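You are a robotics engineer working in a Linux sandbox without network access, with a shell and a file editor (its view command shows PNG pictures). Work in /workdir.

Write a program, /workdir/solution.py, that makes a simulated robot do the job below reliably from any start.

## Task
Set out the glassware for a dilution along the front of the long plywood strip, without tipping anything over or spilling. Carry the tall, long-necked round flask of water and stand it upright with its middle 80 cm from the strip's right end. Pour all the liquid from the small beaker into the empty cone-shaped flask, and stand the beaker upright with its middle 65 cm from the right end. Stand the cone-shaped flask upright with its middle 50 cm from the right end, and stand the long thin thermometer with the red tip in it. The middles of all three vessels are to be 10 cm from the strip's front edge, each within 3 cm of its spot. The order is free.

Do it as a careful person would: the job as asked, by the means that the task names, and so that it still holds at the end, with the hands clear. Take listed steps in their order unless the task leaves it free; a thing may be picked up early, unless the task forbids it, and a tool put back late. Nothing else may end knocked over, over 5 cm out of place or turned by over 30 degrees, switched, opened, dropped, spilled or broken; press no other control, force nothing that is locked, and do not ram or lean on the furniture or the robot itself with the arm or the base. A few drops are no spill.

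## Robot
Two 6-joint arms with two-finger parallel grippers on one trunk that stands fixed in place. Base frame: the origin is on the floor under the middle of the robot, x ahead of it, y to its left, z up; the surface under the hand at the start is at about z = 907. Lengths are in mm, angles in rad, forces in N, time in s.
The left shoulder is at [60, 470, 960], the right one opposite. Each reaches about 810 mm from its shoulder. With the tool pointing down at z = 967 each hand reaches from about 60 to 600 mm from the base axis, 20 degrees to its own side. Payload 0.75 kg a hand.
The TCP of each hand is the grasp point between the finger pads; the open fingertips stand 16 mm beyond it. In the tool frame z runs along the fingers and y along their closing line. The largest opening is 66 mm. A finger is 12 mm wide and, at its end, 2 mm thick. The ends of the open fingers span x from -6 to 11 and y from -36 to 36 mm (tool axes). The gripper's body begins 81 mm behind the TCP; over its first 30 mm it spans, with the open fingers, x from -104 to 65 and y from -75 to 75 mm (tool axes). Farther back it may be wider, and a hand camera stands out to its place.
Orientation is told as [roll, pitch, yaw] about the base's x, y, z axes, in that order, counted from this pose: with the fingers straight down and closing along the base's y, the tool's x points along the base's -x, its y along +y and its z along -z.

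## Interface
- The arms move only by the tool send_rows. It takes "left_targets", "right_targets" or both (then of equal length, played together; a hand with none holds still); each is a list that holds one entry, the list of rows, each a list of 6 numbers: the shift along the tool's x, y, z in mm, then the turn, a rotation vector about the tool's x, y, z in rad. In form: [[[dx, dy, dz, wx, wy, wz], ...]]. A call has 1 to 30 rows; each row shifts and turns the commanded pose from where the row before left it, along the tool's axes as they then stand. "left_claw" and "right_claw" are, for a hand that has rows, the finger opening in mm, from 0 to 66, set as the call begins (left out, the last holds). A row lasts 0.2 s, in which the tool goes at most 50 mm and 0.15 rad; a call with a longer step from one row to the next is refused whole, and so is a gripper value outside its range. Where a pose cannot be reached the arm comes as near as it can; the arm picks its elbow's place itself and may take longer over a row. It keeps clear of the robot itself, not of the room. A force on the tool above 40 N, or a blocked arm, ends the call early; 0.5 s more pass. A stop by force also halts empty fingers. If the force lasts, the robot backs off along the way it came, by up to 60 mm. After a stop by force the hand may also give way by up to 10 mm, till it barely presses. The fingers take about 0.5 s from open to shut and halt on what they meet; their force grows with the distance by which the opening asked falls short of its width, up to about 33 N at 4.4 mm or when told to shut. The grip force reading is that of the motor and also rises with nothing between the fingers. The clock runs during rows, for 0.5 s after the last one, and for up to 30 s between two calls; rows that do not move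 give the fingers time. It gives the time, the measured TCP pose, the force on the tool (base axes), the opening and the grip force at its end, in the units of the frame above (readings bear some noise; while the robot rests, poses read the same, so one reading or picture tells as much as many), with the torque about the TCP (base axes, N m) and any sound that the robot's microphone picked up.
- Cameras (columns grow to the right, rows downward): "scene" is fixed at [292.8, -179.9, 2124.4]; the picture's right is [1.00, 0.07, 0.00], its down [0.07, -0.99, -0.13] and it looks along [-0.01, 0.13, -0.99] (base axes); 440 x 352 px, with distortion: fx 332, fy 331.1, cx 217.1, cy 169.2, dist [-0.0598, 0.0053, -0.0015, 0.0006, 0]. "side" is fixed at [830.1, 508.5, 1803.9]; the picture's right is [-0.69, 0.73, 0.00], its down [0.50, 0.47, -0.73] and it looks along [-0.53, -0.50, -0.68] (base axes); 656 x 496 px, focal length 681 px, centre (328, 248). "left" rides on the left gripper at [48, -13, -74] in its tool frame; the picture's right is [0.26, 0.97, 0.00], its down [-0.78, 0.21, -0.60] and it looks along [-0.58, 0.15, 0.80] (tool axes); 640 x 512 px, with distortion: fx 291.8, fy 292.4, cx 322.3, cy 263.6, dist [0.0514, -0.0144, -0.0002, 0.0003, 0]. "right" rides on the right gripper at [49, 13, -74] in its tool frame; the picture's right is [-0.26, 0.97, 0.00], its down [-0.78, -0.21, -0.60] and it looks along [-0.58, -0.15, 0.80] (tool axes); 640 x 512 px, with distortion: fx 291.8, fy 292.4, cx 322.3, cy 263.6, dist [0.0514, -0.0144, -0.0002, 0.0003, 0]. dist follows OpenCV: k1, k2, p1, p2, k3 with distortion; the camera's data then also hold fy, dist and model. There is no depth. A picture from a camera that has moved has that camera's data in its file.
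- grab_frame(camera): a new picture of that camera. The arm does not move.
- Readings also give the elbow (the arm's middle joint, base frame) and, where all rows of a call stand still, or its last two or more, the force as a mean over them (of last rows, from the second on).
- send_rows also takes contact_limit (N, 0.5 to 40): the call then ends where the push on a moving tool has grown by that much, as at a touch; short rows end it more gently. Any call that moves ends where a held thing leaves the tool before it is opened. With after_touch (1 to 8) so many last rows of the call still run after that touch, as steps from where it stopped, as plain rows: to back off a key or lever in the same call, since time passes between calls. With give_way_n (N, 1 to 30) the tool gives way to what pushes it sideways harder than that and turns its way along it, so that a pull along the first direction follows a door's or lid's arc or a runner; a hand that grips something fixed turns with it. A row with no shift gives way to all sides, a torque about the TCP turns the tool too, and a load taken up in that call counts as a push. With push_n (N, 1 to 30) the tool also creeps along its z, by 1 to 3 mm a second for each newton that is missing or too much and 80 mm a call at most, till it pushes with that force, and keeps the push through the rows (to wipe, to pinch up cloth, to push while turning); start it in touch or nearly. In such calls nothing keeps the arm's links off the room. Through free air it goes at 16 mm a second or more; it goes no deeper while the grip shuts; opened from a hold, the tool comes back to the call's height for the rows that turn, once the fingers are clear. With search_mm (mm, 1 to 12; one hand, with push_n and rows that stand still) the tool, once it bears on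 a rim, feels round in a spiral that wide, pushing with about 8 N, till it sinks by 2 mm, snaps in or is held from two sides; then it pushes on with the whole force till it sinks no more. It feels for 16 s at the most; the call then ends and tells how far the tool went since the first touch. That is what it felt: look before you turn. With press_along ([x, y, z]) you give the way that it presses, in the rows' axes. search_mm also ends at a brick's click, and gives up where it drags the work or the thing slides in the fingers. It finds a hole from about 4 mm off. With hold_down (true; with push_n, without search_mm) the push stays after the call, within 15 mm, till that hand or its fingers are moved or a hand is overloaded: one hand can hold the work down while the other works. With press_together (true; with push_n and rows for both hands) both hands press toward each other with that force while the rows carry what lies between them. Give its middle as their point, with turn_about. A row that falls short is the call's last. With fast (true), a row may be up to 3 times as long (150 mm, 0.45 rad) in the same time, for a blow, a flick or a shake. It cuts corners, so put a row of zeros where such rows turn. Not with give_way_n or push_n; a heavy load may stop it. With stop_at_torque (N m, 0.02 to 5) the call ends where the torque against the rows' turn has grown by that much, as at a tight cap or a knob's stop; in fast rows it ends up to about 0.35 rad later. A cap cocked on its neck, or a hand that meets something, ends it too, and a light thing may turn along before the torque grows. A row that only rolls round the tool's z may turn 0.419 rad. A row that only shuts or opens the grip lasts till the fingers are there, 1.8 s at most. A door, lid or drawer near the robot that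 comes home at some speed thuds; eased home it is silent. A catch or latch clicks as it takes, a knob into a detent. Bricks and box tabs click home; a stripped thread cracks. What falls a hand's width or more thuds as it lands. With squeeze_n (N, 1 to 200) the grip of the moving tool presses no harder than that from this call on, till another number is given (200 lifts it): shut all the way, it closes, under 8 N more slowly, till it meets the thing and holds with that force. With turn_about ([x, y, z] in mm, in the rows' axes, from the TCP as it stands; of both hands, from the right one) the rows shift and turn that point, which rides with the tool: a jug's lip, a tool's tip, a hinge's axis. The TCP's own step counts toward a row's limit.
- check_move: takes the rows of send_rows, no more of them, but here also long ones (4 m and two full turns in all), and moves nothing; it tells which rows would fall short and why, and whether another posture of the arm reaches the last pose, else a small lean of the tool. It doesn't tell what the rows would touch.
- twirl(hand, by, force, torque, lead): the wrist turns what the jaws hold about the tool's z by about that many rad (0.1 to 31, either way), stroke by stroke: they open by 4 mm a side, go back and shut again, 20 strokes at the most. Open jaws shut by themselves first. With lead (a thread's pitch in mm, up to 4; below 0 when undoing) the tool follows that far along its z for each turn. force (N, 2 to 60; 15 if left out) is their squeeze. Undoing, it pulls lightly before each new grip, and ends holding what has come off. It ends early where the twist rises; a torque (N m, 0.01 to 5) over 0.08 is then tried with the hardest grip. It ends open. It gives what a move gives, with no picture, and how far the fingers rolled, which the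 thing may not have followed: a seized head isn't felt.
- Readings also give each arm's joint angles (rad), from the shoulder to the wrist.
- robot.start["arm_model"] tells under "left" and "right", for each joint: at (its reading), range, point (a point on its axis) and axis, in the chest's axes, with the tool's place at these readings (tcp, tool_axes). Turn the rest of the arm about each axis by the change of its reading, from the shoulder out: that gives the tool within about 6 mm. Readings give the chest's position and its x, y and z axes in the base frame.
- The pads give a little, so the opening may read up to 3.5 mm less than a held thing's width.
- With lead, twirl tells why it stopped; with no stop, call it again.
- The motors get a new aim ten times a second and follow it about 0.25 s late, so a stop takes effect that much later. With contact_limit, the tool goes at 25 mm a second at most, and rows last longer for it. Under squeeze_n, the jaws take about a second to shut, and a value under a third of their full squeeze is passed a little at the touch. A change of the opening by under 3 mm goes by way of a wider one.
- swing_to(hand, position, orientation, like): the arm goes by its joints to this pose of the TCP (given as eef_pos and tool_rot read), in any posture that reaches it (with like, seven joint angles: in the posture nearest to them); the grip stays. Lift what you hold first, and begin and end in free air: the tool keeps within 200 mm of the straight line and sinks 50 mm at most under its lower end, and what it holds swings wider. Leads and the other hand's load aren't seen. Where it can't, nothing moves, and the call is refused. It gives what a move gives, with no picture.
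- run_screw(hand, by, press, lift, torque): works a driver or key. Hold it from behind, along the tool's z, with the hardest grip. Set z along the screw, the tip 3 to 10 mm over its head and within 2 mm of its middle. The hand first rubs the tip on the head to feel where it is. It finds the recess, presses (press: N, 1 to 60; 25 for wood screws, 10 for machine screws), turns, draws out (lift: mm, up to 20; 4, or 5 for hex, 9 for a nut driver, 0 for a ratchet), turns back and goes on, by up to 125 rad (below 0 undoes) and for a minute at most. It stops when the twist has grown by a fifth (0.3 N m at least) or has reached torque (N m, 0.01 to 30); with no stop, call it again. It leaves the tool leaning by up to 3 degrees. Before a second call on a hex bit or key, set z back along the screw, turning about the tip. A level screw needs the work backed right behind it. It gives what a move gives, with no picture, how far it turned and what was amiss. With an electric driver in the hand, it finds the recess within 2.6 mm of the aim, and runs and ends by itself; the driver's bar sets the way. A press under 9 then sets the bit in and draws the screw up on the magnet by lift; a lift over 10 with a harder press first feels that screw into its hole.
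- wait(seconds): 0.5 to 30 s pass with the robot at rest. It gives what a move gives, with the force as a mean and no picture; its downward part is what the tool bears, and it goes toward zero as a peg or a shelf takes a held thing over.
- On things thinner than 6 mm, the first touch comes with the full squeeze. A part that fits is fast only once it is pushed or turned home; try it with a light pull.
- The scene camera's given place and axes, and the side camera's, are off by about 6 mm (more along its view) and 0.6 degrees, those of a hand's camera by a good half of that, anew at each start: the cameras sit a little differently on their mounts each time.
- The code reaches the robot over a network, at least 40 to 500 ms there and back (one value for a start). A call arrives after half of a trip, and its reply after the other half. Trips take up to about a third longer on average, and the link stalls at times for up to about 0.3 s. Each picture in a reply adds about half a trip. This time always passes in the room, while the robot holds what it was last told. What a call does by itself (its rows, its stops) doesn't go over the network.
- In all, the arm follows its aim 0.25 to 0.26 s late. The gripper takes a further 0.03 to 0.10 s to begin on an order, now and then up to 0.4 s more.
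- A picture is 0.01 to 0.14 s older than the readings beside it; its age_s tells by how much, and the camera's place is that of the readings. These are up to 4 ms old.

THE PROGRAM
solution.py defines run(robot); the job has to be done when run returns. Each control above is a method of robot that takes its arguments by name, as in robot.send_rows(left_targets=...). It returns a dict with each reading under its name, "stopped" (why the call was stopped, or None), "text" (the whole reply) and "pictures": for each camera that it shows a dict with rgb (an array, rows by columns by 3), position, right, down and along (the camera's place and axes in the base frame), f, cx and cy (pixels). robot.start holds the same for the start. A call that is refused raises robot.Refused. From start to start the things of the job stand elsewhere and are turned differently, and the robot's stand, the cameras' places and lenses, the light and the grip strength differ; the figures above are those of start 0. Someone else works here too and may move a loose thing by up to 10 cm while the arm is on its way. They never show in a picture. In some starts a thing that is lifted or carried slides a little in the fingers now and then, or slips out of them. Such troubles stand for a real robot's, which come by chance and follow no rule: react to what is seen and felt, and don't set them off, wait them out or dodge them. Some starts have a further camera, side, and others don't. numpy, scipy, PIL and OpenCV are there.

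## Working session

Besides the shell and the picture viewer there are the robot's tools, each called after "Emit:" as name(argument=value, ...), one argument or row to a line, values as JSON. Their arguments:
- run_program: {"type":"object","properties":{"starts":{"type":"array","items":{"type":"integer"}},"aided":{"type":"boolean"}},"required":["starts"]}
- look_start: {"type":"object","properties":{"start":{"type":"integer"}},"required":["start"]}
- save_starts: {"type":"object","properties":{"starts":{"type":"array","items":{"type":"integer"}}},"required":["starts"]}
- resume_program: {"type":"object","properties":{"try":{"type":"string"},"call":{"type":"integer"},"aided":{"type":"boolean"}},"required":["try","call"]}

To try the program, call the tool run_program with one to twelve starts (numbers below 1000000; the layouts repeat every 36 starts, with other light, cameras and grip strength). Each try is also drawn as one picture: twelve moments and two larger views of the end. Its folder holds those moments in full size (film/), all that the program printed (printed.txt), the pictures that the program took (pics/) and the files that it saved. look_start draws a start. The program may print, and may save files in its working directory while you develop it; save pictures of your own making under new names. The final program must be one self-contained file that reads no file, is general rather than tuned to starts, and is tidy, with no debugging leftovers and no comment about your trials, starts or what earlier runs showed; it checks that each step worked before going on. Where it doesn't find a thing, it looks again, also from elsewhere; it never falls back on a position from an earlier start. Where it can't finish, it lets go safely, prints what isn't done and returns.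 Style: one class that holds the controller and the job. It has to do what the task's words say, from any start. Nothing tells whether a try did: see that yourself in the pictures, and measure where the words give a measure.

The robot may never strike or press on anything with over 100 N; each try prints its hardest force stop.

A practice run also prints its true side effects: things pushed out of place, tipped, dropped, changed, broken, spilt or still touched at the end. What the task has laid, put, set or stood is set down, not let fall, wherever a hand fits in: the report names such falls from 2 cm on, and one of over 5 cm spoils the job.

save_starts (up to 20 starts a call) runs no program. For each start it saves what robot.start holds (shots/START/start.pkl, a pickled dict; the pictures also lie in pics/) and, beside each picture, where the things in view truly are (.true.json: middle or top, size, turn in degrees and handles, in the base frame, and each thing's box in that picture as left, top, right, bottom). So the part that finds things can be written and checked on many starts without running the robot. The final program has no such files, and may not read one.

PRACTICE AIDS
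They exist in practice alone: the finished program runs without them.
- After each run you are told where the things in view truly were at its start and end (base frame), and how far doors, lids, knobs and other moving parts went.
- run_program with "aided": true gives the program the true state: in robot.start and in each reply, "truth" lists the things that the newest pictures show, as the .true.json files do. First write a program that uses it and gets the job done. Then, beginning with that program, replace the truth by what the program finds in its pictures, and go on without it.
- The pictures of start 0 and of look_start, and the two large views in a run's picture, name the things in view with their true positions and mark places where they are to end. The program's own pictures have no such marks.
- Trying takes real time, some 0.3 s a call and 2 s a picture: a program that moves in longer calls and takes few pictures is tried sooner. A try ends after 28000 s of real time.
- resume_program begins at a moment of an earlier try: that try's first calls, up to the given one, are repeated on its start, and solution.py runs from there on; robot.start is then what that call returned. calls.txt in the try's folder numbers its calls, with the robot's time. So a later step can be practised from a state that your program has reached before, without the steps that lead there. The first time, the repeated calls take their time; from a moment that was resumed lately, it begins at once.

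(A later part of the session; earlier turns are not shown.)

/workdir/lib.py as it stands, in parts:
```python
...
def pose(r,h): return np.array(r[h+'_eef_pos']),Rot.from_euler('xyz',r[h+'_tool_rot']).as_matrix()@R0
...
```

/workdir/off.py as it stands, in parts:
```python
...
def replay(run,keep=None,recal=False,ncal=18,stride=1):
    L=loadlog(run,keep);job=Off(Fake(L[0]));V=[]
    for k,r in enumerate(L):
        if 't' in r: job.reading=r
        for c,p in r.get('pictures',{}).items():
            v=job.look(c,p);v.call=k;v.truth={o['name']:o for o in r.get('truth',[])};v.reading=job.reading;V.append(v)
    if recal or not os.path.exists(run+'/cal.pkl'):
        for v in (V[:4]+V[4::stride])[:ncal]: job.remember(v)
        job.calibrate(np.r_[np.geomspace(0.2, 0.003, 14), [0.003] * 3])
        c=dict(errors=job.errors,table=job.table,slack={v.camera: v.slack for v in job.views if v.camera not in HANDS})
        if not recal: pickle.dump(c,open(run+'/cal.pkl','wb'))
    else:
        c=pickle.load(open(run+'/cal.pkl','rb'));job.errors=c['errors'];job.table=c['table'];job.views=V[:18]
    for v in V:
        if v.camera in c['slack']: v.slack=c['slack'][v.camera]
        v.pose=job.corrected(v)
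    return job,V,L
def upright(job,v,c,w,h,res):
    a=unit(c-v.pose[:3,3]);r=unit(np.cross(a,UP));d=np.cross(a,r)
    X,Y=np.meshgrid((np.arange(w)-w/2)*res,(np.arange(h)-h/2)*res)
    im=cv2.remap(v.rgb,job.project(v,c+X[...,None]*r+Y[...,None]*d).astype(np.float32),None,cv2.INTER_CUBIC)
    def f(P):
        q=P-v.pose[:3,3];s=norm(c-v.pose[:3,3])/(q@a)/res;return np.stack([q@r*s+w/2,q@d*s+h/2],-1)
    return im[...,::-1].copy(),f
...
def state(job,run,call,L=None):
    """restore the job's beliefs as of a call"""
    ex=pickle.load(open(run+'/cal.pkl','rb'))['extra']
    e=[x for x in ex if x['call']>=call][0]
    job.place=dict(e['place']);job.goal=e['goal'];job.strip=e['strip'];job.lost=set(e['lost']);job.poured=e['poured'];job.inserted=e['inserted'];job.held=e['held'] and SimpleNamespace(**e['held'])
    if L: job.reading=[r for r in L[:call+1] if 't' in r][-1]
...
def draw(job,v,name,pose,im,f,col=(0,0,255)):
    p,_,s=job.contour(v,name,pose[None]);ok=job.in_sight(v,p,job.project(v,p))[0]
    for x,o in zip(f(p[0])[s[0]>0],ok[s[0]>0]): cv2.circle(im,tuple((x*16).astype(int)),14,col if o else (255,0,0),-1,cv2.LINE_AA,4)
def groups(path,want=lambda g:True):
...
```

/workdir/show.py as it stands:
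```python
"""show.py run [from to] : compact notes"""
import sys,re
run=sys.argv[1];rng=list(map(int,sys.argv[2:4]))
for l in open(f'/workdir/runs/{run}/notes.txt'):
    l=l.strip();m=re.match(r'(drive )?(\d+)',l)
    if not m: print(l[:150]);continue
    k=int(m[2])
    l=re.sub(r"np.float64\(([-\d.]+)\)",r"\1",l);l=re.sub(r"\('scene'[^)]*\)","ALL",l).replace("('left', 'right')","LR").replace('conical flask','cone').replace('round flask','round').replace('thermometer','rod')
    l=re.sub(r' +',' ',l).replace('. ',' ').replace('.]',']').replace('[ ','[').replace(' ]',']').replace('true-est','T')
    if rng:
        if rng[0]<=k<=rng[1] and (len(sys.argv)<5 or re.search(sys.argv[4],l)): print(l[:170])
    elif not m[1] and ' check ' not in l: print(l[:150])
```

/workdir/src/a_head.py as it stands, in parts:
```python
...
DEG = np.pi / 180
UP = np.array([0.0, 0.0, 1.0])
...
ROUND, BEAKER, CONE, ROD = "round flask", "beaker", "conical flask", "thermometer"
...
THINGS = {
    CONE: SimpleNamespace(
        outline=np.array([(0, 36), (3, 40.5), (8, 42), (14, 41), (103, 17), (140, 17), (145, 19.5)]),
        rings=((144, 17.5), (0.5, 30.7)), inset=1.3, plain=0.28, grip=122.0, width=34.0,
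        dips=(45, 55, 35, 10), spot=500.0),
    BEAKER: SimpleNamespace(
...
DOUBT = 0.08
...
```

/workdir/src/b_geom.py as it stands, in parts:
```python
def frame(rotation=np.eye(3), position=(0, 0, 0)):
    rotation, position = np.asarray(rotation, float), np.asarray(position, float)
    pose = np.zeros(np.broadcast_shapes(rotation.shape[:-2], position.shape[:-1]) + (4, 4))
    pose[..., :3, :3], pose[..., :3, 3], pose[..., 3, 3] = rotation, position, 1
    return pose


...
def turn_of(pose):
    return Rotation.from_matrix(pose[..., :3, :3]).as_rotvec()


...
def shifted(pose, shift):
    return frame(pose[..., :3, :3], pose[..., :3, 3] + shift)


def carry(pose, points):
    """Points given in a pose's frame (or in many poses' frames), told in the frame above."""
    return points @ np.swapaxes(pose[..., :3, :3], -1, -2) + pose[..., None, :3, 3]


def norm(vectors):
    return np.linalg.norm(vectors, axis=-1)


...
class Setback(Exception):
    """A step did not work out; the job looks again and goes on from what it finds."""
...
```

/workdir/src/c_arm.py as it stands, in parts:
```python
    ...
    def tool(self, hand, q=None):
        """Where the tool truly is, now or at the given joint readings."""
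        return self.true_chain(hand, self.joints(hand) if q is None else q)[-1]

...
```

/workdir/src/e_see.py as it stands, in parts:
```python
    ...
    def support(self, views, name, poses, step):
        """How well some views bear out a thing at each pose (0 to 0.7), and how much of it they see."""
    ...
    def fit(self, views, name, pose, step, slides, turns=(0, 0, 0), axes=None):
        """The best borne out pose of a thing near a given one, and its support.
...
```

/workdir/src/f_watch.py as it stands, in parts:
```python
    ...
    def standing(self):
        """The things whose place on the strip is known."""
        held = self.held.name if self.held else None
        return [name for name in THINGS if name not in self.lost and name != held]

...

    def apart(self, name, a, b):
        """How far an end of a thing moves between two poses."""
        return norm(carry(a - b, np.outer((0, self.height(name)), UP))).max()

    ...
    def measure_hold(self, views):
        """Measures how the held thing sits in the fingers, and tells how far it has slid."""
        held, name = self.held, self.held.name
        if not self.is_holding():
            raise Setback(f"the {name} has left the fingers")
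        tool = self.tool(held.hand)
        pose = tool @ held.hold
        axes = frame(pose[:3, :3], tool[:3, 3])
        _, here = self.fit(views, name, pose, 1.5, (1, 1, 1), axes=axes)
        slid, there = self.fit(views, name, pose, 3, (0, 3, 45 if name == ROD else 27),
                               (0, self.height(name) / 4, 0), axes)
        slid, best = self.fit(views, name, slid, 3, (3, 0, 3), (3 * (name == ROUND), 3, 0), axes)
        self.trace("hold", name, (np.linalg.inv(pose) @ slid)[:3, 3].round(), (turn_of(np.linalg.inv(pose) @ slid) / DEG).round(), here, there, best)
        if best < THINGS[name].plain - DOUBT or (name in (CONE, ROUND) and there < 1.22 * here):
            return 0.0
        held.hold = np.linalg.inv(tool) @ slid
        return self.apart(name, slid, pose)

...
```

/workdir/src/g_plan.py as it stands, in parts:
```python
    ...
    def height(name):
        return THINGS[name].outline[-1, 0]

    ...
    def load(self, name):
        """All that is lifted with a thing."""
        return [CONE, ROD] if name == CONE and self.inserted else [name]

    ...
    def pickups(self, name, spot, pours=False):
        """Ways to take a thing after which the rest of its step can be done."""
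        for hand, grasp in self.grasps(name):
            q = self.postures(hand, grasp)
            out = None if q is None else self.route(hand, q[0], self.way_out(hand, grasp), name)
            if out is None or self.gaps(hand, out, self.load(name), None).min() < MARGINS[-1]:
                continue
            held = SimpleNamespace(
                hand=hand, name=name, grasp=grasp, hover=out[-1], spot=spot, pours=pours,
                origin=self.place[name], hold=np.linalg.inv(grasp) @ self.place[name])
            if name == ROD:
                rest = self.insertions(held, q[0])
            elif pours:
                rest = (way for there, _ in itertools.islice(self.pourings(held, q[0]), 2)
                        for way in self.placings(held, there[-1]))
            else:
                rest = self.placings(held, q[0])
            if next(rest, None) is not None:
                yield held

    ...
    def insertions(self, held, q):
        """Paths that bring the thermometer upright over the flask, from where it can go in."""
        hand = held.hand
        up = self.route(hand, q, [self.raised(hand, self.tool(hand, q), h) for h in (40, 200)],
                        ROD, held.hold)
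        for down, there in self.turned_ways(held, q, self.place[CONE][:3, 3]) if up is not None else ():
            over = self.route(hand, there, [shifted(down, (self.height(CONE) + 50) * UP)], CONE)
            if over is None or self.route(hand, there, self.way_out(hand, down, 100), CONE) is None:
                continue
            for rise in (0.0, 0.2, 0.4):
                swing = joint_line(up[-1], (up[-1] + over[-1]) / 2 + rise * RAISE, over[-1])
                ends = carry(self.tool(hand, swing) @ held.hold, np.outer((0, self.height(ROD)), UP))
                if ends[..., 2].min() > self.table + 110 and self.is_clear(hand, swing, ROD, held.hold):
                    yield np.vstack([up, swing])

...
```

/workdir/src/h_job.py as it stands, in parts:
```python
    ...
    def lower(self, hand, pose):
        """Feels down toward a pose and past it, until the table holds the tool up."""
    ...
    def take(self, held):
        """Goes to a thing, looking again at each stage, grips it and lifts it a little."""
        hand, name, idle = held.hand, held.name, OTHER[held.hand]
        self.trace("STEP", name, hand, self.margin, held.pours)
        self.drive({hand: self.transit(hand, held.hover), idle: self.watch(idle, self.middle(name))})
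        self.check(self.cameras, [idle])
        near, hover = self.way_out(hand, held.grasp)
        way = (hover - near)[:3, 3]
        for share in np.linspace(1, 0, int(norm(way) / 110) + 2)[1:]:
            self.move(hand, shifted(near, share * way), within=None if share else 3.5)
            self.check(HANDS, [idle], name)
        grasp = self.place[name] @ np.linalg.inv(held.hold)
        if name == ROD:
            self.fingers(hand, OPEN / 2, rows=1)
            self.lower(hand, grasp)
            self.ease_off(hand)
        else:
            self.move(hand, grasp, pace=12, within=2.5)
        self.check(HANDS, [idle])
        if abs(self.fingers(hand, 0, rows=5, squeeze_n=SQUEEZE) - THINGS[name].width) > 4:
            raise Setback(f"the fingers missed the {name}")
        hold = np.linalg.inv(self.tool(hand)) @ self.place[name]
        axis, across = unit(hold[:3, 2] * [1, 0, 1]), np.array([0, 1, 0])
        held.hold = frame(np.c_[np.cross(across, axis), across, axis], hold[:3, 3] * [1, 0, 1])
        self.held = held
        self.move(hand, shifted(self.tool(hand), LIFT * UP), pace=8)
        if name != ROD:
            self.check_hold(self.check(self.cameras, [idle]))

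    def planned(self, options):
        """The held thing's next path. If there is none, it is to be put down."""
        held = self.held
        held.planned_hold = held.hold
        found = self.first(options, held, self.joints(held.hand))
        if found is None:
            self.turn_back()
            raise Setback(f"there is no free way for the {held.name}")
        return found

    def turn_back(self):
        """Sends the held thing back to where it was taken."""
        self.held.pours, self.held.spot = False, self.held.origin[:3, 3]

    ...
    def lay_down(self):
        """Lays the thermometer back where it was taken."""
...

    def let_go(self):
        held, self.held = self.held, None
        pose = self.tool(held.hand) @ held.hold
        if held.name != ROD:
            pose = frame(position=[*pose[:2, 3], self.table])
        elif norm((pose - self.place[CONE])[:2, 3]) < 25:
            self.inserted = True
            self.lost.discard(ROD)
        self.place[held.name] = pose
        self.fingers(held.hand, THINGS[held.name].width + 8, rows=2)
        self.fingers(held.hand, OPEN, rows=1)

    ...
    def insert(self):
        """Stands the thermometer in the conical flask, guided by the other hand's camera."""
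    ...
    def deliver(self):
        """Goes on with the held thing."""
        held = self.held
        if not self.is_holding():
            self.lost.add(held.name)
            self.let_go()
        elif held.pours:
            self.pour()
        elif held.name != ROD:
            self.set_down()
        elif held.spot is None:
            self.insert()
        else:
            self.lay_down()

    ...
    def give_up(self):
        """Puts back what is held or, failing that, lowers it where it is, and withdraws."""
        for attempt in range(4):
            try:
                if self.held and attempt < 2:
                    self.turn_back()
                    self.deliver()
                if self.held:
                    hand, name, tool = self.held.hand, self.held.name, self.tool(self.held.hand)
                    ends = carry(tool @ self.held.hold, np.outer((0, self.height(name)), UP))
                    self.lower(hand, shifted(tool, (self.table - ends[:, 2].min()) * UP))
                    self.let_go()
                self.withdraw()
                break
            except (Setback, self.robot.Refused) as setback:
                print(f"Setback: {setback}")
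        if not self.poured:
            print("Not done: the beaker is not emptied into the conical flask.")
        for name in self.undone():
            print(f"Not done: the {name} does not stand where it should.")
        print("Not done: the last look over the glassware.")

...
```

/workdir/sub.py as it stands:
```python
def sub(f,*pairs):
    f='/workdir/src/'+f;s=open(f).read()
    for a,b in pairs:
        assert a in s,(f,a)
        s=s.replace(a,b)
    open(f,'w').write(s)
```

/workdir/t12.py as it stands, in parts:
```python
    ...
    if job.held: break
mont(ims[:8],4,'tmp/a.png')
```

View /workdir/runs/012_start18/film.png

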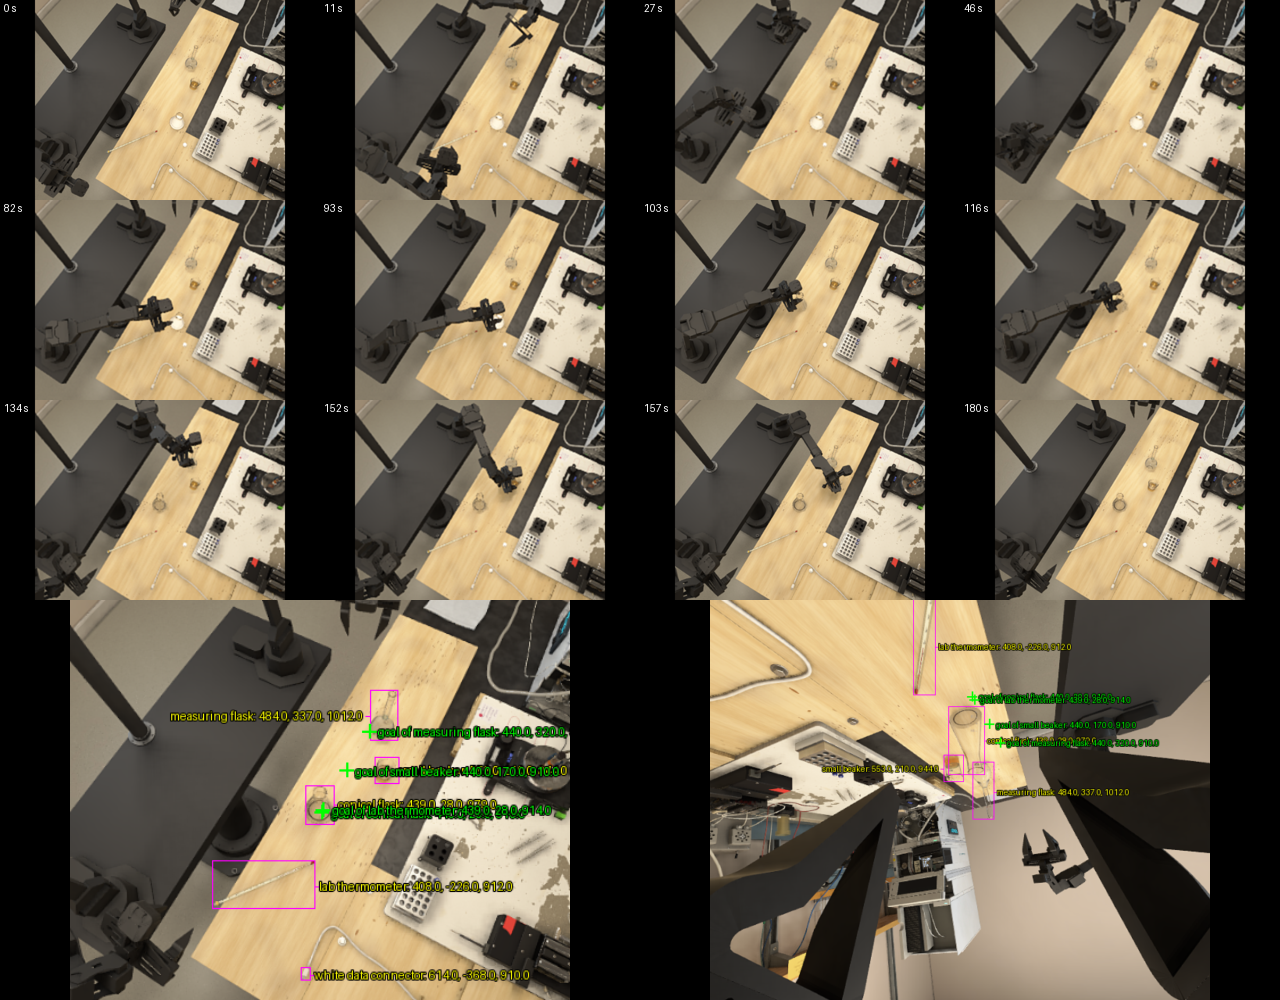

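```bash
cd /workdir && export OMP_NUM_THREADS=1 OPENBLAS_NUM_THREADS=1; cat mont.py b2.py mkset.py; cat > vh.py <<'EOF'
"""vh.py run call : held thing before (red) and after (green) the hold fit"""
from off import *
run='runs/'+sys.argv[1];call=int(sys.argv[2])
job,V,L=replay(run,keep=range(call-3,call+1));state(job,run,call,L)
ex=pickle.load(open(run+'/cal.pkl','rb'))['extra']
e=[x for x in ex if x['call']==call and x['what']=='hold'][0];job.held=SimpleNamespace(**e['held'])
vs=[v for v in V if v.call>0];h=job.held;a=job.tool(h.hand)@h.hold;job.verbose=True;job.measure_hold(vs);b=job.tool(h.hand)@h.hold
ims=[[],[]]
for v in vs:
    H=job.height(h.name);im,f=upright(job,v,(a@[0,0,H/2,1])[:3],300,300,(H+70)/300)
    ims[0].append(im.copy());draw(job,v,h.name,a,im,f);draw(job,v,h.name,b,im,f,(0,255,0));ims[1].append(im)
    print(v.camera,[x.round(2) for x in job.support([v],h.name,np.array([a,b]),1.5)])
cv2.imwrite('tmp/a.png',np.vstack([np.hstack(r) for r in ims]))
EOF
python vh.py 012_start18 90
```

```text
import sys,cv2,numpy as np
def mont(files,cols,out,scale=1.0,labels=None):
    ims=[cv2.imread(f) if isinstance(f,str) else f for f in files]
    ims=[cv2.resize(i,None,fx=scale,fy=scale,interpolation=cv2.INTER_AREA if scale<1 else cv2.INTER_CUBIC) for i in ims]
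    h=max(i.shape[0] for i in ims);w=max(i.shape[1] for i in ims)
    rows=(len(ims)+cols-1)//cols
    M=np.zeros((rows*h,cols*w,3),np.uint8)
    for k,i in enumerate(ims):
        r,c=divmod(k,cols);M[r*h:r*h+i.shape[0],c*w:c*w+i.shape[1]]=i
        if labels: cv2.putText(M,str(labels[k]),(c*w+4,r*h+16),0,0.55,(0,0,255),2)
    cv2.imwrite(out,M)
if __name__=='__main__':
    mont(sys.argv[4:],int(sys.argv[2]),sys.argv[1],float(sys.argv[3]),[f.split('/')[-1][:-4] for f in sys.argv[4:]])
"""benchmark of holds: real measure_hold, with emulated slides"""
from off import *
import glob,multiprocessing as mp
cv2.setNumThreads(1)
def one(path):
    out=[];holds={};rng=np.random.default_rng(1)
    for job,V,g in groups(path,lambda g:'hold' in g['whats']):
        H=job.held;n=H.name
        if len({v.camera for v in V})<2: continue
        if 'noside' in sys.argv: V=[v for v in V if v.camera!='side']
        hold=holds.setdefault(H.grasp.tobytes(),H.hold)
        tool=job.tool(H.hand);pose=tool@hold;h=job.height(n)
        rel=lambda p:(np.linalg.inv(hold)@p@[0,0,h/2,1])[:3]-h/2*UP
        tr=(np.linalg.inv(pose)@[*g['mid'][n],1])[:3]-h/2*UP
        H.hold=hold;a=job.measure_hold(V);e1=np.r_[rel(H.hold)-tr,turn_of(np.linalg.inv(hold)@H.hold)[1]/DEG]
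        H.hold=frame(turn([0,rng.uniform(-10,10)*DEG,0]))@hold@frame(position=[0,0,rng.uniform(0,24)]);b=job.measure_hold(V);e2=np.r_[rel(H.hold)-tr,turn_of(np.linalg.inv(hold)@H.hold)[1]/DEG]
        out.append((os.path.basename(path)[9:-4],g['call'],n,len(V),tr,a,e1,b,e2))
    return out
if __name__=='__main__':
    with mp.Pool(2) as p: R=sum(p.map(one,sorted(glob.glob('sets/*.pkl')),1),[])
    for n in THINGS:
      for nv in (0,1):
        A=[r for r in R if r[2]==n and abs(r[4][2])<7 and (r[3]>2)==nv]
        if not A: continue
        print(n,nv,len(A),'apart',np.percentile([r[5] for r in A],[50,90,100]))
        for k in (6,8): E=np.array([r[k] for r in A]);print('   err',E.mean(0),E.std(0),np.abs(E).max(0))
      for r in R:
            if r[2]==n and abs(r[4][2])>=7: print('  ',r[0],r[1],r[3],r[4].round(),round(r[5]),r[6].round())
"""compact per-run dataset of view groups with truth"""
from off import *
os.makedirs('sets',exist_ok=True)
for run in sys.argv[1:]:
    L=pickle.load(open(run+'/log.pkl','rb'));c=pickle.load(open(run+'/cal.pkl','rb'));ex=c.pop('extra')
    G=[];T={};reading=L[0];cur=[];sigs=[]
    for k,r in enumerate(L+[{}]):
        if r.get('pictures') and k:
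            for cam,p in r['pictures'].items(): cur.append((cam,p,{a:b for a,b in reading.items() if a not in ('pictures','truth','text','call')},k))
            T.update({o['name']:o for o in r.get('truth',[])})
            continue
        if cur and k>32:
            e=[x for x in ex if x['call']==k-1]
            if e:
                sig=np.r_[reading['left_eef_pos'],reading['right_eef_pos'],reading['left_grip_width']*2,reading['right_grip_width']*2,np.ravel([T[n]['centre'] for n in TN.values()]),len(cur)*50]
                if not any(np.abs(sig-s).max()<20 for s in sigs):
                    sigs.append(sig);G.append(dict(call=k-1,pics=cur,truth=dict(T),state=e[0],whats=[x['what'] for x in e]))
            cur=[]
        if 't' in r: reading=r
    start=dict(L[0]);start['pictures']={k:None for k in start['pictures']}
    pickle.dump(dict(start=start,cal=c,groups=G,found=[x for x in ex if x['what']=='check'][0]['place']),open('sets/'+os.path.basename(run)+'.pkl','wb'));print(run,len(G))
hold beaker [11.  0. 20.] [ -0. -25.   0.] 0.37 0.4 0.4
scene [array([0.26, 0.11]), array([0.1 , 0.03])]
right [array([0.24, 0.08]), array([0.07, 0.02])]
left [array([0.3 , 0.44]), array([0.79, 0.49])]
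```

View /workdir/tmp/a.png

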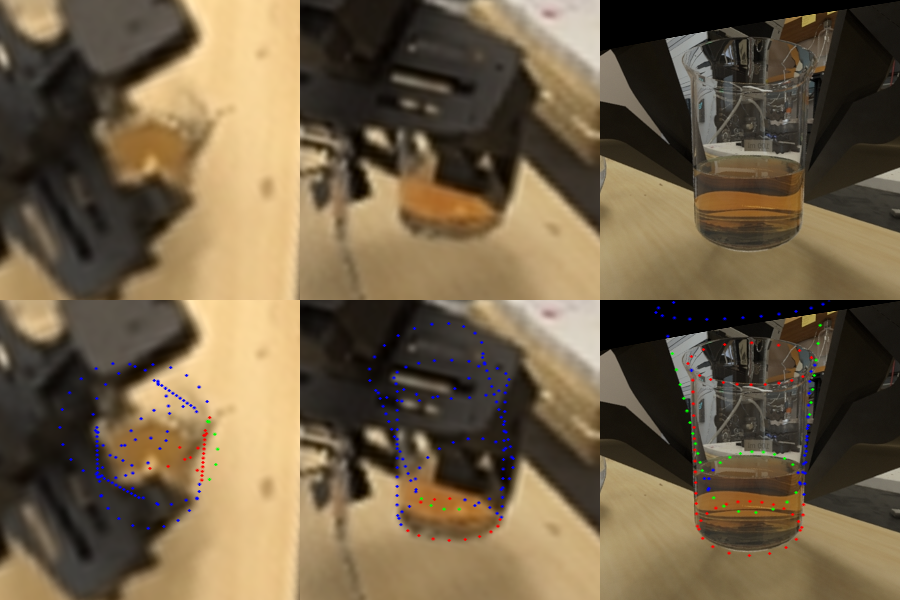

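```bash
cd /workdir && export OMP_NUM_THREADS=1 OPENBLAS_NUM_THREADS=1; for s in 19 20 23; do echo == $s; python show.py 012_start$s | grep -B3 -A4 SETBACK; done; python mkset.py runs/012_* >/dev/null; python show.py 012_start23 | grep -m1 SETBACK | cut -d' ' -f1 | xargs python vh.py 012_start23
```

```text
== 19
163 214s STEP rod right 30.0 False
191 252s hold rod [12 -3 0] [0 -3 0] 0.22 0.22 0.22 T [5 -2 -1]
195 255s hold rod [-12 4 1] [0 2 0] 0.2 0.26 0.28 T [3 -7 -2]
196 259s SETBACK the rod has slid in the fingers
200 260s hold rod [1 0 -4] [0 1 0] 0.22 0.22 0.22 T [5 -0 -3]
207 267s hold rod [0 -0 3] [-0 -1 -0] 0.26 0.26 0.27 T [6 -3 2]
211 270s hold rod [1 0 -3] [-0 -1 0] 0.27 0.27 0.27 T [5 -2 -3]
219 284s stands 0.59 0.91
== 20
64 90s hold beaker [1 -1 1] [-0 -1 -0] 0.39 0.39 0.39 T [6 0 -0]
69 95s hold beaker [2 -0 -4] [-0 -4 0] 0.39 0.44 0.44 T [4 1 -5]
74 101s hold beaker [-1 2 1] [0 1 0] 0.4 0.4 0.4 T [4 1 1]
76 110s SETBACK a pose is out of reach
81 112s hold beaker [0 -1 0] [-0 -2 -0] 0.43 0.43 0.44 T [5 -1 -1]
86 118s hold beaker [0 -2 0] [0 1 0] 0.41 0.41 0.41 T [5 0 -1]
93 143s tint 0.59 0.27
98 146s hold beaker [0 2 0] [0 -2 0] 0.41 0.42 0.42 T [4 1 0]
== 23
73 114s hold beaker [-1 -0 -1] [0 2 0] 0.42 0.42 0.42 T [-5 3 -1]
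86 133s STEP cone right 30.0 False
101 147s hold cone [13 -2 5] [-0 -7 0] 0.3 0.37 0.38 T [-4 5 3]
101 147s SETBACK the cone has slid in the fingers
105 150s hold cone [-2 2 -1] [-0 1 -0] 0.41 0.42 0.42 T [-7 1 -3]
125 173s find cone 8 [332.18 -84.59 906.27] [0.43, 0.49, 0.18, 0.21] T [-17 -6 0]
125 173s SETBACK not where it was: cone
129 175s STEP round left 30.0 False
144 189s hold round [-1 1 3] [0 0 0] 0.24 0.25 0.26 T [-7 4 1]
148 191s hold round [-3 1 2] [0 3 0] 0.26 0.27 0.28 T [-7 4 0]
162 209s STEP rod right 30.0 False
hold conical flask [13. -2.  5.] [-0. -7.  0.] 0.3 0.37 0.38
scene [array([0.18, 0.21]), array([0.25, 0.23])]
right [array([0.4 , 0.57]), array([0.42, 0.69])]
left [array([0.17, 0.09]), array([0.41, 0.41])]
```

View /workdir/tmp/a.png

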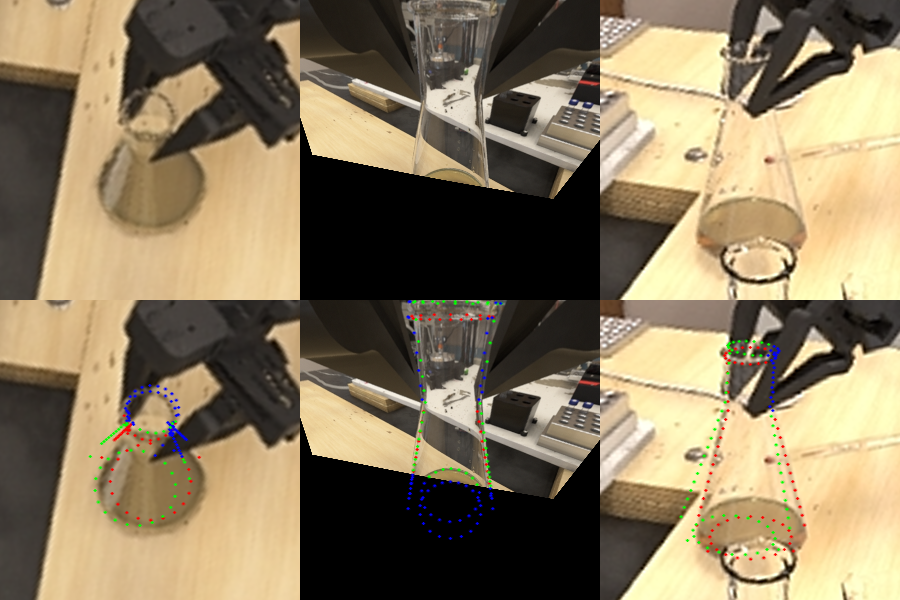

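```bash
cd /workdir && export OMP_NUM_THREADS=1 OPENBLAS_NUM_THREADS=1; cat > b4.py <<'EOF'
"""gain statistics of hold fits"""
from off import *
import glob,multiprocessing as mp
cv2.setNumThreads(1)
def meas(job,V,hold):
    H=job.held;name=H.name;tool=job.tool(H.hand);pose=tool@hold;axes=frame(pose[:3,:3],tool[:3,3])
    near,here=job.fit(V,name,pose,1.5,(1,1,1),axes=axes)
    low=shifted(pose,-15*pose[:3,2])
    slid,there=job.fit(V,name,low,3,(0,3,15),(0,job.height(name)/8,0),axes)
    slid2,best=job.fit(V,name,slid,3,(3,0,3),(3*(name==ROUND),3,0),axes)
    O=[v for v in V if v.camera!=H.hand]
    o=job.support(O,name,np.array([pose,slid]),4)
    return np.linalg.inv(tool)@slid2,here,there,best,o[0][0],o[0][1],o[1][0]
def one(path):
    out=[];holds={};rng=np.random.default_rng(1)
    for job,V,g in groups(path,lambda g:'hold' in g['whats']):
        H=job.held;n=H.name
        hold=holds.setdefault(H.grasp.tobytes(),H.hold)
        if len({v.camera for v in V})<3: continue
        tool=job.tool(H.hand);pose=tool@hold;h=job.height(n)
        rel=lambda p:(np.linalg.inv(hold)@p@[0,0,h/2,1])[:3]-h/2*UP
        tr=(np.linalg.inv(pose)@[*g['mid'][n],1])[:3]-h/2*UP
        for side in (0,1):
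            W=[v for v in V if v.camera!='side' or side]
            if side and len(W)<4: continue
            for emu in (0,1):
                h0=hold@frame(position=[0,0,18]) if emu else hold
                r=meas(job,W,h0)
                out.append((os.path.basename(path)[9:-4],g['call'],n,side,emu,tr,np.r_[rel(r[0])-tr,turn_of(np.linalg.inv(hold)@r[0])[1]/DEG],job.apart(n,r[0],h0),*r[1:]))
    return out
if __name__=='__main__':
    with mp.Pool(2) as p: R=sum(p.map(one,sorted(glob.glob('sets/*.pkl')),1),[])
    pickle.dump(R,open('tmp/b4.pkl','wb'))
EOF
time python b4.py; cat > b4p.py <<'EOF'
from off import *
R=pickle.load(open('tmp/b4.pkl','rb'))
for n in THINGS:
  for side in (0,1):
    A=[r for r in R if r[2]==n and r[3]==side and not r[4] and abs(r[5][2])<8]
    E=np.array([r[6] for r in A]);print(n,side,len(A),'still: apart',np.percentile([r[7] for r in A],[50,90,100]),'ratio',np.percentile([r[9]/r[8] for r in A],[50,90,100]),'err',E.mean(0).round(1),E.std(0).round(1),np.abs(E).max(0).round())
    B=[r for r in R if r[2]==n and r[3]==side and r[4] and abs(r[5][2])<8]
    E=np.array([r[6] for r in B]);print('     emu: ratio',np.percentile([r[9]/r[8] for r in B],[0,10,50]),'err',E.mean(0).round(1),E.std(0).round(1),np.abs(E).max(0).round())
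    for r in A:
        if r[7]>9 and (r[9]>1.15*r[8] or n in(BEAKER,ROD)): print('   false',r[0],r[1],r[5].round(),r[6].round(),np.array(r[7:]))
    for r in R:
        if r[2]==n and r[3]==side==0 and not r[4] and abs(r[5][2])>=8: print('   real',r[0],r[1],r[5].round(),r[6].round(),np.array(r[7:]))
EOF
python b4p.py
```

```text
conical flask 0 42 still: apart [ 7.83 13.13 14.89] ratio [1.02 1.12 1.16] err [ 2.8 -0.1  1.6 -2.2] [2.9 0.9 1.2 2.6] [7. 3. 4. 6.]
     emu: ratio [1.4  1.56 1.9 ] err [ 3.1 -0.3  1.8 -3.2] [3.  1.  1.2 2.5] [9. 3. 4. 7.]
   false 12 118 [ 0. -1. -1.] [ 4.  0.  2. -4.] [10.1   0.4   0.47  0.47  0.3   0.29  0.39]
   real 14 119 [  7.   3. -19.] [-2. -1.  2. -6.] [21.04  0.15  0.42  0.42  0.12  0.27  0.42]
   real 14 124 [  8.   3. -20.] [ 2. -2. -0. -4.] [25.52  0.21  0.4   0.44  0.08  0.27  0.48]
   real 7 163 [ -2.  -1. -19.] [ 4. -1.  1.  0.] [18.18  0.33  0.42  0.42  0.2   0.25  0.47]
conical flask 1 28 still: apart [ 3.57 11.34 14.89] ratio [1.   1.05 1.11] err [ 1.2 -0.4  1.4 -1. ] [2.5 1.  0.9 2.3] [7. 2. 3. 6.]
     emu: ratio [1.33 1.49 1.76] err [ 1.8 -0.2  1.2 -1.2] [2.6 1.  1.2 2.3] [9. 3. 3. 6.]
beaker 0 141 still: apart [3.13 5.11 8.87] ratio [1.01 1.06 1.12] err [0.7 0.  0.7 2. ] [1.1 1.  0.9 2.2] [5. 3. 4. 8.]
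     emu: ratio [1.23 1.42 1.7 ] err [0.8 0.2 0.8 2. ] [1.1 0.9 0.9 2.2] [6. 3. 5. 8.]
   real 15 427 [ -2.  -1. -20.] [ 0.  1. -1. -0.] [21.1   0.24  0.43  0.44  0.22  0.31  0.52]
   real 15 459 [ -2.  -2. -19.] [ 1.  0. -0. -7.] [19.96  0.23  0.39  0.4   0.2   0.2   0.66]
   real 15 464 [ -2.  -1. -20.] [ 3. -0.  0. -6.] [20.36  0.19  0.32  0.33  0.16  0.2   0.53]
beaker 1 111 still: apart [2.85 4.61 8.7 ] ratio [1.01 1.05 1.12] err [0.6 0.  0.6 1.7] [1.  1.  0.9 2.2] [4. 3. 4. 8.]
     emu: ratio [1.27 1.42 1.66] err [0.6 0.1 0.7 1.6] [1.  0.9 0.9 2.2] [6. 3. 5. 8.]
round flask 0 46 still: apart [ 4.83  9.89 20.47] ratio [0.99 1.01 1.03] err [0.7 0.7 0.4 0. ] [1.8 0.9 4.8 1.6] [ 6.  2. 15.  5.]
     emu: ratio [1.07 1.16 1.34] err [ 0.8  0.7  1.9 -0.4] [1.8 0.9 1.7 1.6] [6. 2. 7. 4.]
   real 3 147 [  4.   7. -21.] [ 2. -2.  9. -1.] [16.47  0.18  0.24  0.3   0.05  0.14  0.55]
   real 3 152 [  4.   6. -21.] [ 3. -1. 12. -1.] [15.09  0.18  0.22  0.26  0.03  0.15  0.56]
   real 3 157 [  5.   6. -20.] [ 1. -0.  3. -2.] [21.07  0.17  0.26  0.3   0.02  0.14  0.59]
   real 10 352 [ -1.   6. -22.] [-0. -1. -2.  3.] [25.01  0.17  0.24  0.25  0.11  0.15  0.59]
   real 14 156 [  1.   4. -19.] [ 3. -1.  2. -2.] [19.12  0.18  0.26  0.28  0.05  0.11  0.45]
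   real 14 161 [ -1.   3. -20.] [ 4.  0.  2. -2.] [19.61  0.28  0.36  0.36  0.14  0.2   0.45]
   real 4 151 [ -2.  -1. -19.] [ 4.  2.  5. -1.] [14.71  0.27  0.34  0.34  0.18  0.21  0.59]
round flask 1 32 still: apart [ 4.5   7.27 21.19] ratio [0.99 1.01 1.09] err [-0.1  0.6  1.4 -0.1] [1.6 0.9 1.5 1.6] [5. 2. 5. 6.]
     emu: ratio [1.2  1.21 1.37] err [ 0.4  0.6  1.8 -0.2] [1.2 0.7 1.6 1.3] [3. 2. 7. 2.]
thermometer 0 57 still: apart [ 3.8   7.8  13.33] ratio [1.   1.04 2.42] err [ 1.  -0.1  1.  -0.1] [1.8 1.1 1.6 1. ] [5. 5. 4. 3.]
     emu: ratio [1.25 1.8  2.76] err [ 1.  -0.   1.1 -0.1] [1.8 1.  1.6 1. ] [5. 4. 6. 3.]
   false 19 191 [ 0.  1. -1.] [ 4. -5.  2. -3.] [13.33  0.22  0.22  0.22  0.17  0.2   1.09]
   false 26 207 [ 3.  0. -1.] [ 1. -1.  2. -3.] [12.63  0.12  0.29  0.3   0.08  0.24  0.92]
   false 26 212 [ 1.  0. -3.] [ 1. -0.  1. -3.] [9.18 0.16 0.29 0.29 0.11 0.23 0.82]
thermometer 1 42 still: apart [ 3.06  5.23 12.56] ratio [1.   1.03 2.26] err [ 1.   0.1  1.  -0. ] [1.  0.9 1.2 1. ] [3. 3. 3. 3.]
     emu: ratio [1.77 2.32 3.74] err [0.9 0.2 1.  0. ] [1.  0.9 1.2 1. ] [3. 3. 3. 3.]
   false 26 207 [ 3.  0. -1.] [ 1. -0.  1. -3.] [12.56  0.14  0.32  0.33  0.09  0.28  1.42]
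   false 26 212 [ 1.  0. -3.] [ 1. -0.  1. -3.] [9.18 0.2  0.32 0.33 0.15 0.28 1.31]
   false 26 217 [ 1.  0. -2.] [ 1. -0.  1. -3.] [9.11 0.16 0.3  0.3  0.1  0.25 1.3 ]
real	1m25.948s
user	2m45.022s
sys	0m1.679s
```

```bash
cd /workdir && export OMP_NUM_THREADS=1 OPENBLAS_NUM_THREADS=1; python - <<'EOF'
from sub import sub
sub('f_watch.py',('''        pose = tool @ held.hold
        axes = frame(pose[:3, :3], tool[:3, 3])
        _, here = self.fit(views, name, pose, 1.5, (1, 1, 1), axes=axes)
        slid, there = self.fit(views, name, pose, 3, (0, 3, 45 if name == ROD else 27),
                               (0, self.height(name) / 4, 0), axes)
''','''        pose, taken = tool @ held.hold, tool @ held.first_hold
        axes = frame(taken[:3, :3], tool[:3, 3])
        sink, pivot = (45, 0.5) if name == ROD else (18, 0.25)
        _, here = self.fit(views, name, pose, 1.5, (1, 1, 1), axes=axes)
        slid, there = self.fit(views, name, shifted(taken, -sink * taken[:3, 2]), 3, (0, 3, sink),
                               (0, pivot * self.height(name) / 2, 0), axes)
'''),
("if best < THINGS[name].plain - DOUBT or (name in (CONE, ROUND) and there < 1.22 * here):",
 "gain = there - (1.22 if name in (CONE, ROUND) else 1.03) * here\n        if gain < 0 or best < THINGS[name].plain - DOUBT:"))
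sub('h_job.py',("        self.held = held\n","        held.first_hold, self.held = held.hold, held\n"),
('''        if found is None:
            self.turn_back()
            raise Setback(f"there is no free way for the {held.name}")
        return found
''','''        if found is not None:
            return found
        if held.returns:
            self.put_down()
        else:
            self.turn_back()
        raise Setback(f"there is no free way for the {held.name}")
'''),
("self.held.pours, self.held.spot = False, self.held.origin[:3, 3]","held = self.held\n        held.returns, held.pours, held.spot = True, False, held.origin[:3, 3]"),
('''    def let_go(self):''','''    def put_down(self):
        """Lowers the held thing onto the table right where it is, and lets go."""
        held, tool = self.held, self.tool(self.held.hand)
        lowest = self.ends(held.name, tool @ held.hold)[:, 2].min()
        self.lower(held.hand, shifted(tool, (self.table - lowest) * UP))
        self.let_go()

    def let_go(self):'''),
('''                    hand, name, tool = self.held.hand, self.held.name, self.tool(self.held.hand)
                    ends = carry(tool @ self.held.hold, np.outer((0, self.height(name)), UP))
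                    self.lower(hand, shifted(tool, (self.table - ends[:, 2].min()) * UP))
                    self.let_go()
''','''                    self.put_down()
'''),
('''        elif held.spot is None:
            self.insert()
        else:
            self.lay_down()''','''        elif held.returns:
            self.lay_down()
        else:
            self.insert()'''))
sub('f_watch.py',('''        return norm(carry(a - b, np.outer((0, self.height(name)), UP))).max()''','''        return norm(self.ends(name, a - b)).max()'''),
('''    def apart(self''','''    def ends(self, name, pose):
        return carry(pose, np.outer((0, self.height(name)), UP))

    def apart(self'''))
sub('g_plan.py',("ends = carry(self.tool(hand, swing) @ held.hold, np.outer((0, self.height(ROD)), UP))","ends = self.ends(ROD, self.tool(hand, swing) @ held.hold)"),
("origin=self.place[name], hold=","returns=False, origin=self.place[name], hold="))
EOF
./build.sh dev4.py; cat pours.py | head -40; python pours.py $(ls -d runs/012_* | grep -v start18)
```

```text
from off import *
ims=[]
for run in sys.argv[1:]:
    ex=pickle.load(open(run+'/cal.pkl','rb'))['extra'];c=[e['call'] for e in ex if e['what']=='tint']
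    if not c: continue
    c=c[-1];c0=[e['call'] for e in ex if e['what']=='hold' and e['call']<c][-1]
    job,V,L=replay(run,set(range(c+12,c+75))|set(range(38)));state(job,run,c,L);p=job.place[CONE][:3,3];H=job.held
    tr=[]
    for k in range(c0,c):
        job.reading=[r for r in L[:k+1] if 't' in r][-1];B=job.tool(H.hand)@H.hold
        if k==c0:
            to=unit(B[:3,2]*[1,1,0]);le=np.cross(UP,to);le*=np.sign(le@job.tool(H.hand)[:3,2]);R=np.array([to,le,UP])
            T={}
            for r in L[c0-4:c0+1]: T.update({o['name']:o for o in r.get('truth',[])})
            err=R@((T[TN[BEAKER]]['centre']-(B@[0,0,36.5,1])[:3])-(T[TN[CONE]]['centre']-p-72.5*UP))
        lip=(B@[0,0,72,1])[:3]+27.3*unit(-UP+B[2,2]*B[:3,2])
        if B[2,2]<.9: tr.append('%.0f:%s'%(np.arccos(B[2,2])/DEG,(R@(lip-p-145*UP)+err).round().astype(int)))
    print(run[9:],H.hand,err.round(),*tr[-3:-1])
    G=grid(np.arange(-130,130.),np.arange(-130,130.));P=p+G[...,1:]*to-G[...,:1]*le
    f=lambda v:np.log((v.rgb[...,2]+10.)/(v.rgb[...,1]+10.)).astype(np.float32)+np.log(v.rgb[...,0]+10.).astype(np.float32)
    def med(VV):
        S=[]
        for v in VV:
            px=job.project(v,P);ok=job.in_sight(v,P,px)
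            if ok.mean()>.3 and v.lens[0,0]/norm(v.pose[:3,3]-p)>.25: a=sample(f(v),px);S.append(np.where(ok,a-np.median(a[ok]),np.nan))
        return np.nanmedian(S,0)
    d=np.nan_to_num(med([v for v in V if v.call>c])-med([v for v in V if v.call<38]))
    im=cv2.cvtColor(np.clip(200+600*d,0,255).astype(np.uint8),cv2.COLOR_GRAY2BGR);cv2.circle(im,(130,130),42,(0,0,255));cv2.putText(im,f'{run[9:]}',(3,14),0,.5,(255,0,255));ims.append(im)
mont(ims,5,'tmp/a.png')
start16 left [-1. -1. -1.] 115:[ 0 -1  9] 115:[ 0 -1  8]
start17 left [-2. -1. -0.] 115:[-2 -2 13] 115:[-2 -2 14]
start19 left [-3.  0. -0.] 115:[-3  0 13] 115:[-3  0 11]
start20 right [-1. -1.  0.] 115:[-2 -2 11] 115:[-2 -2 11]
start21 left [-1. -4. -0.] 115:[-1 -5  9] 115:[-1 -4  8]
start22 left [-1. -3.  2.] 115:[-1 -4 14] 115:[-1 -4 13]
start23 right [ 1. -2. -1.] 115:[ 1 -2 14] 115:[ 2 -2 12]
start24 left [-2. -2. -1.] 115:[-2 -1 11] 115:[-2 -1 10]
start25 left [-1. -1. -0.] 115:[-4 -1 13] 115:[-3 -2 13]
start26 right [-0. -1. -0.] 83:[-5  0 10] 115:[-2 -1 10]
start27 right [-1. -1.  2.] 115:[-1 -2 12] 115:[-2 -2 12]
```

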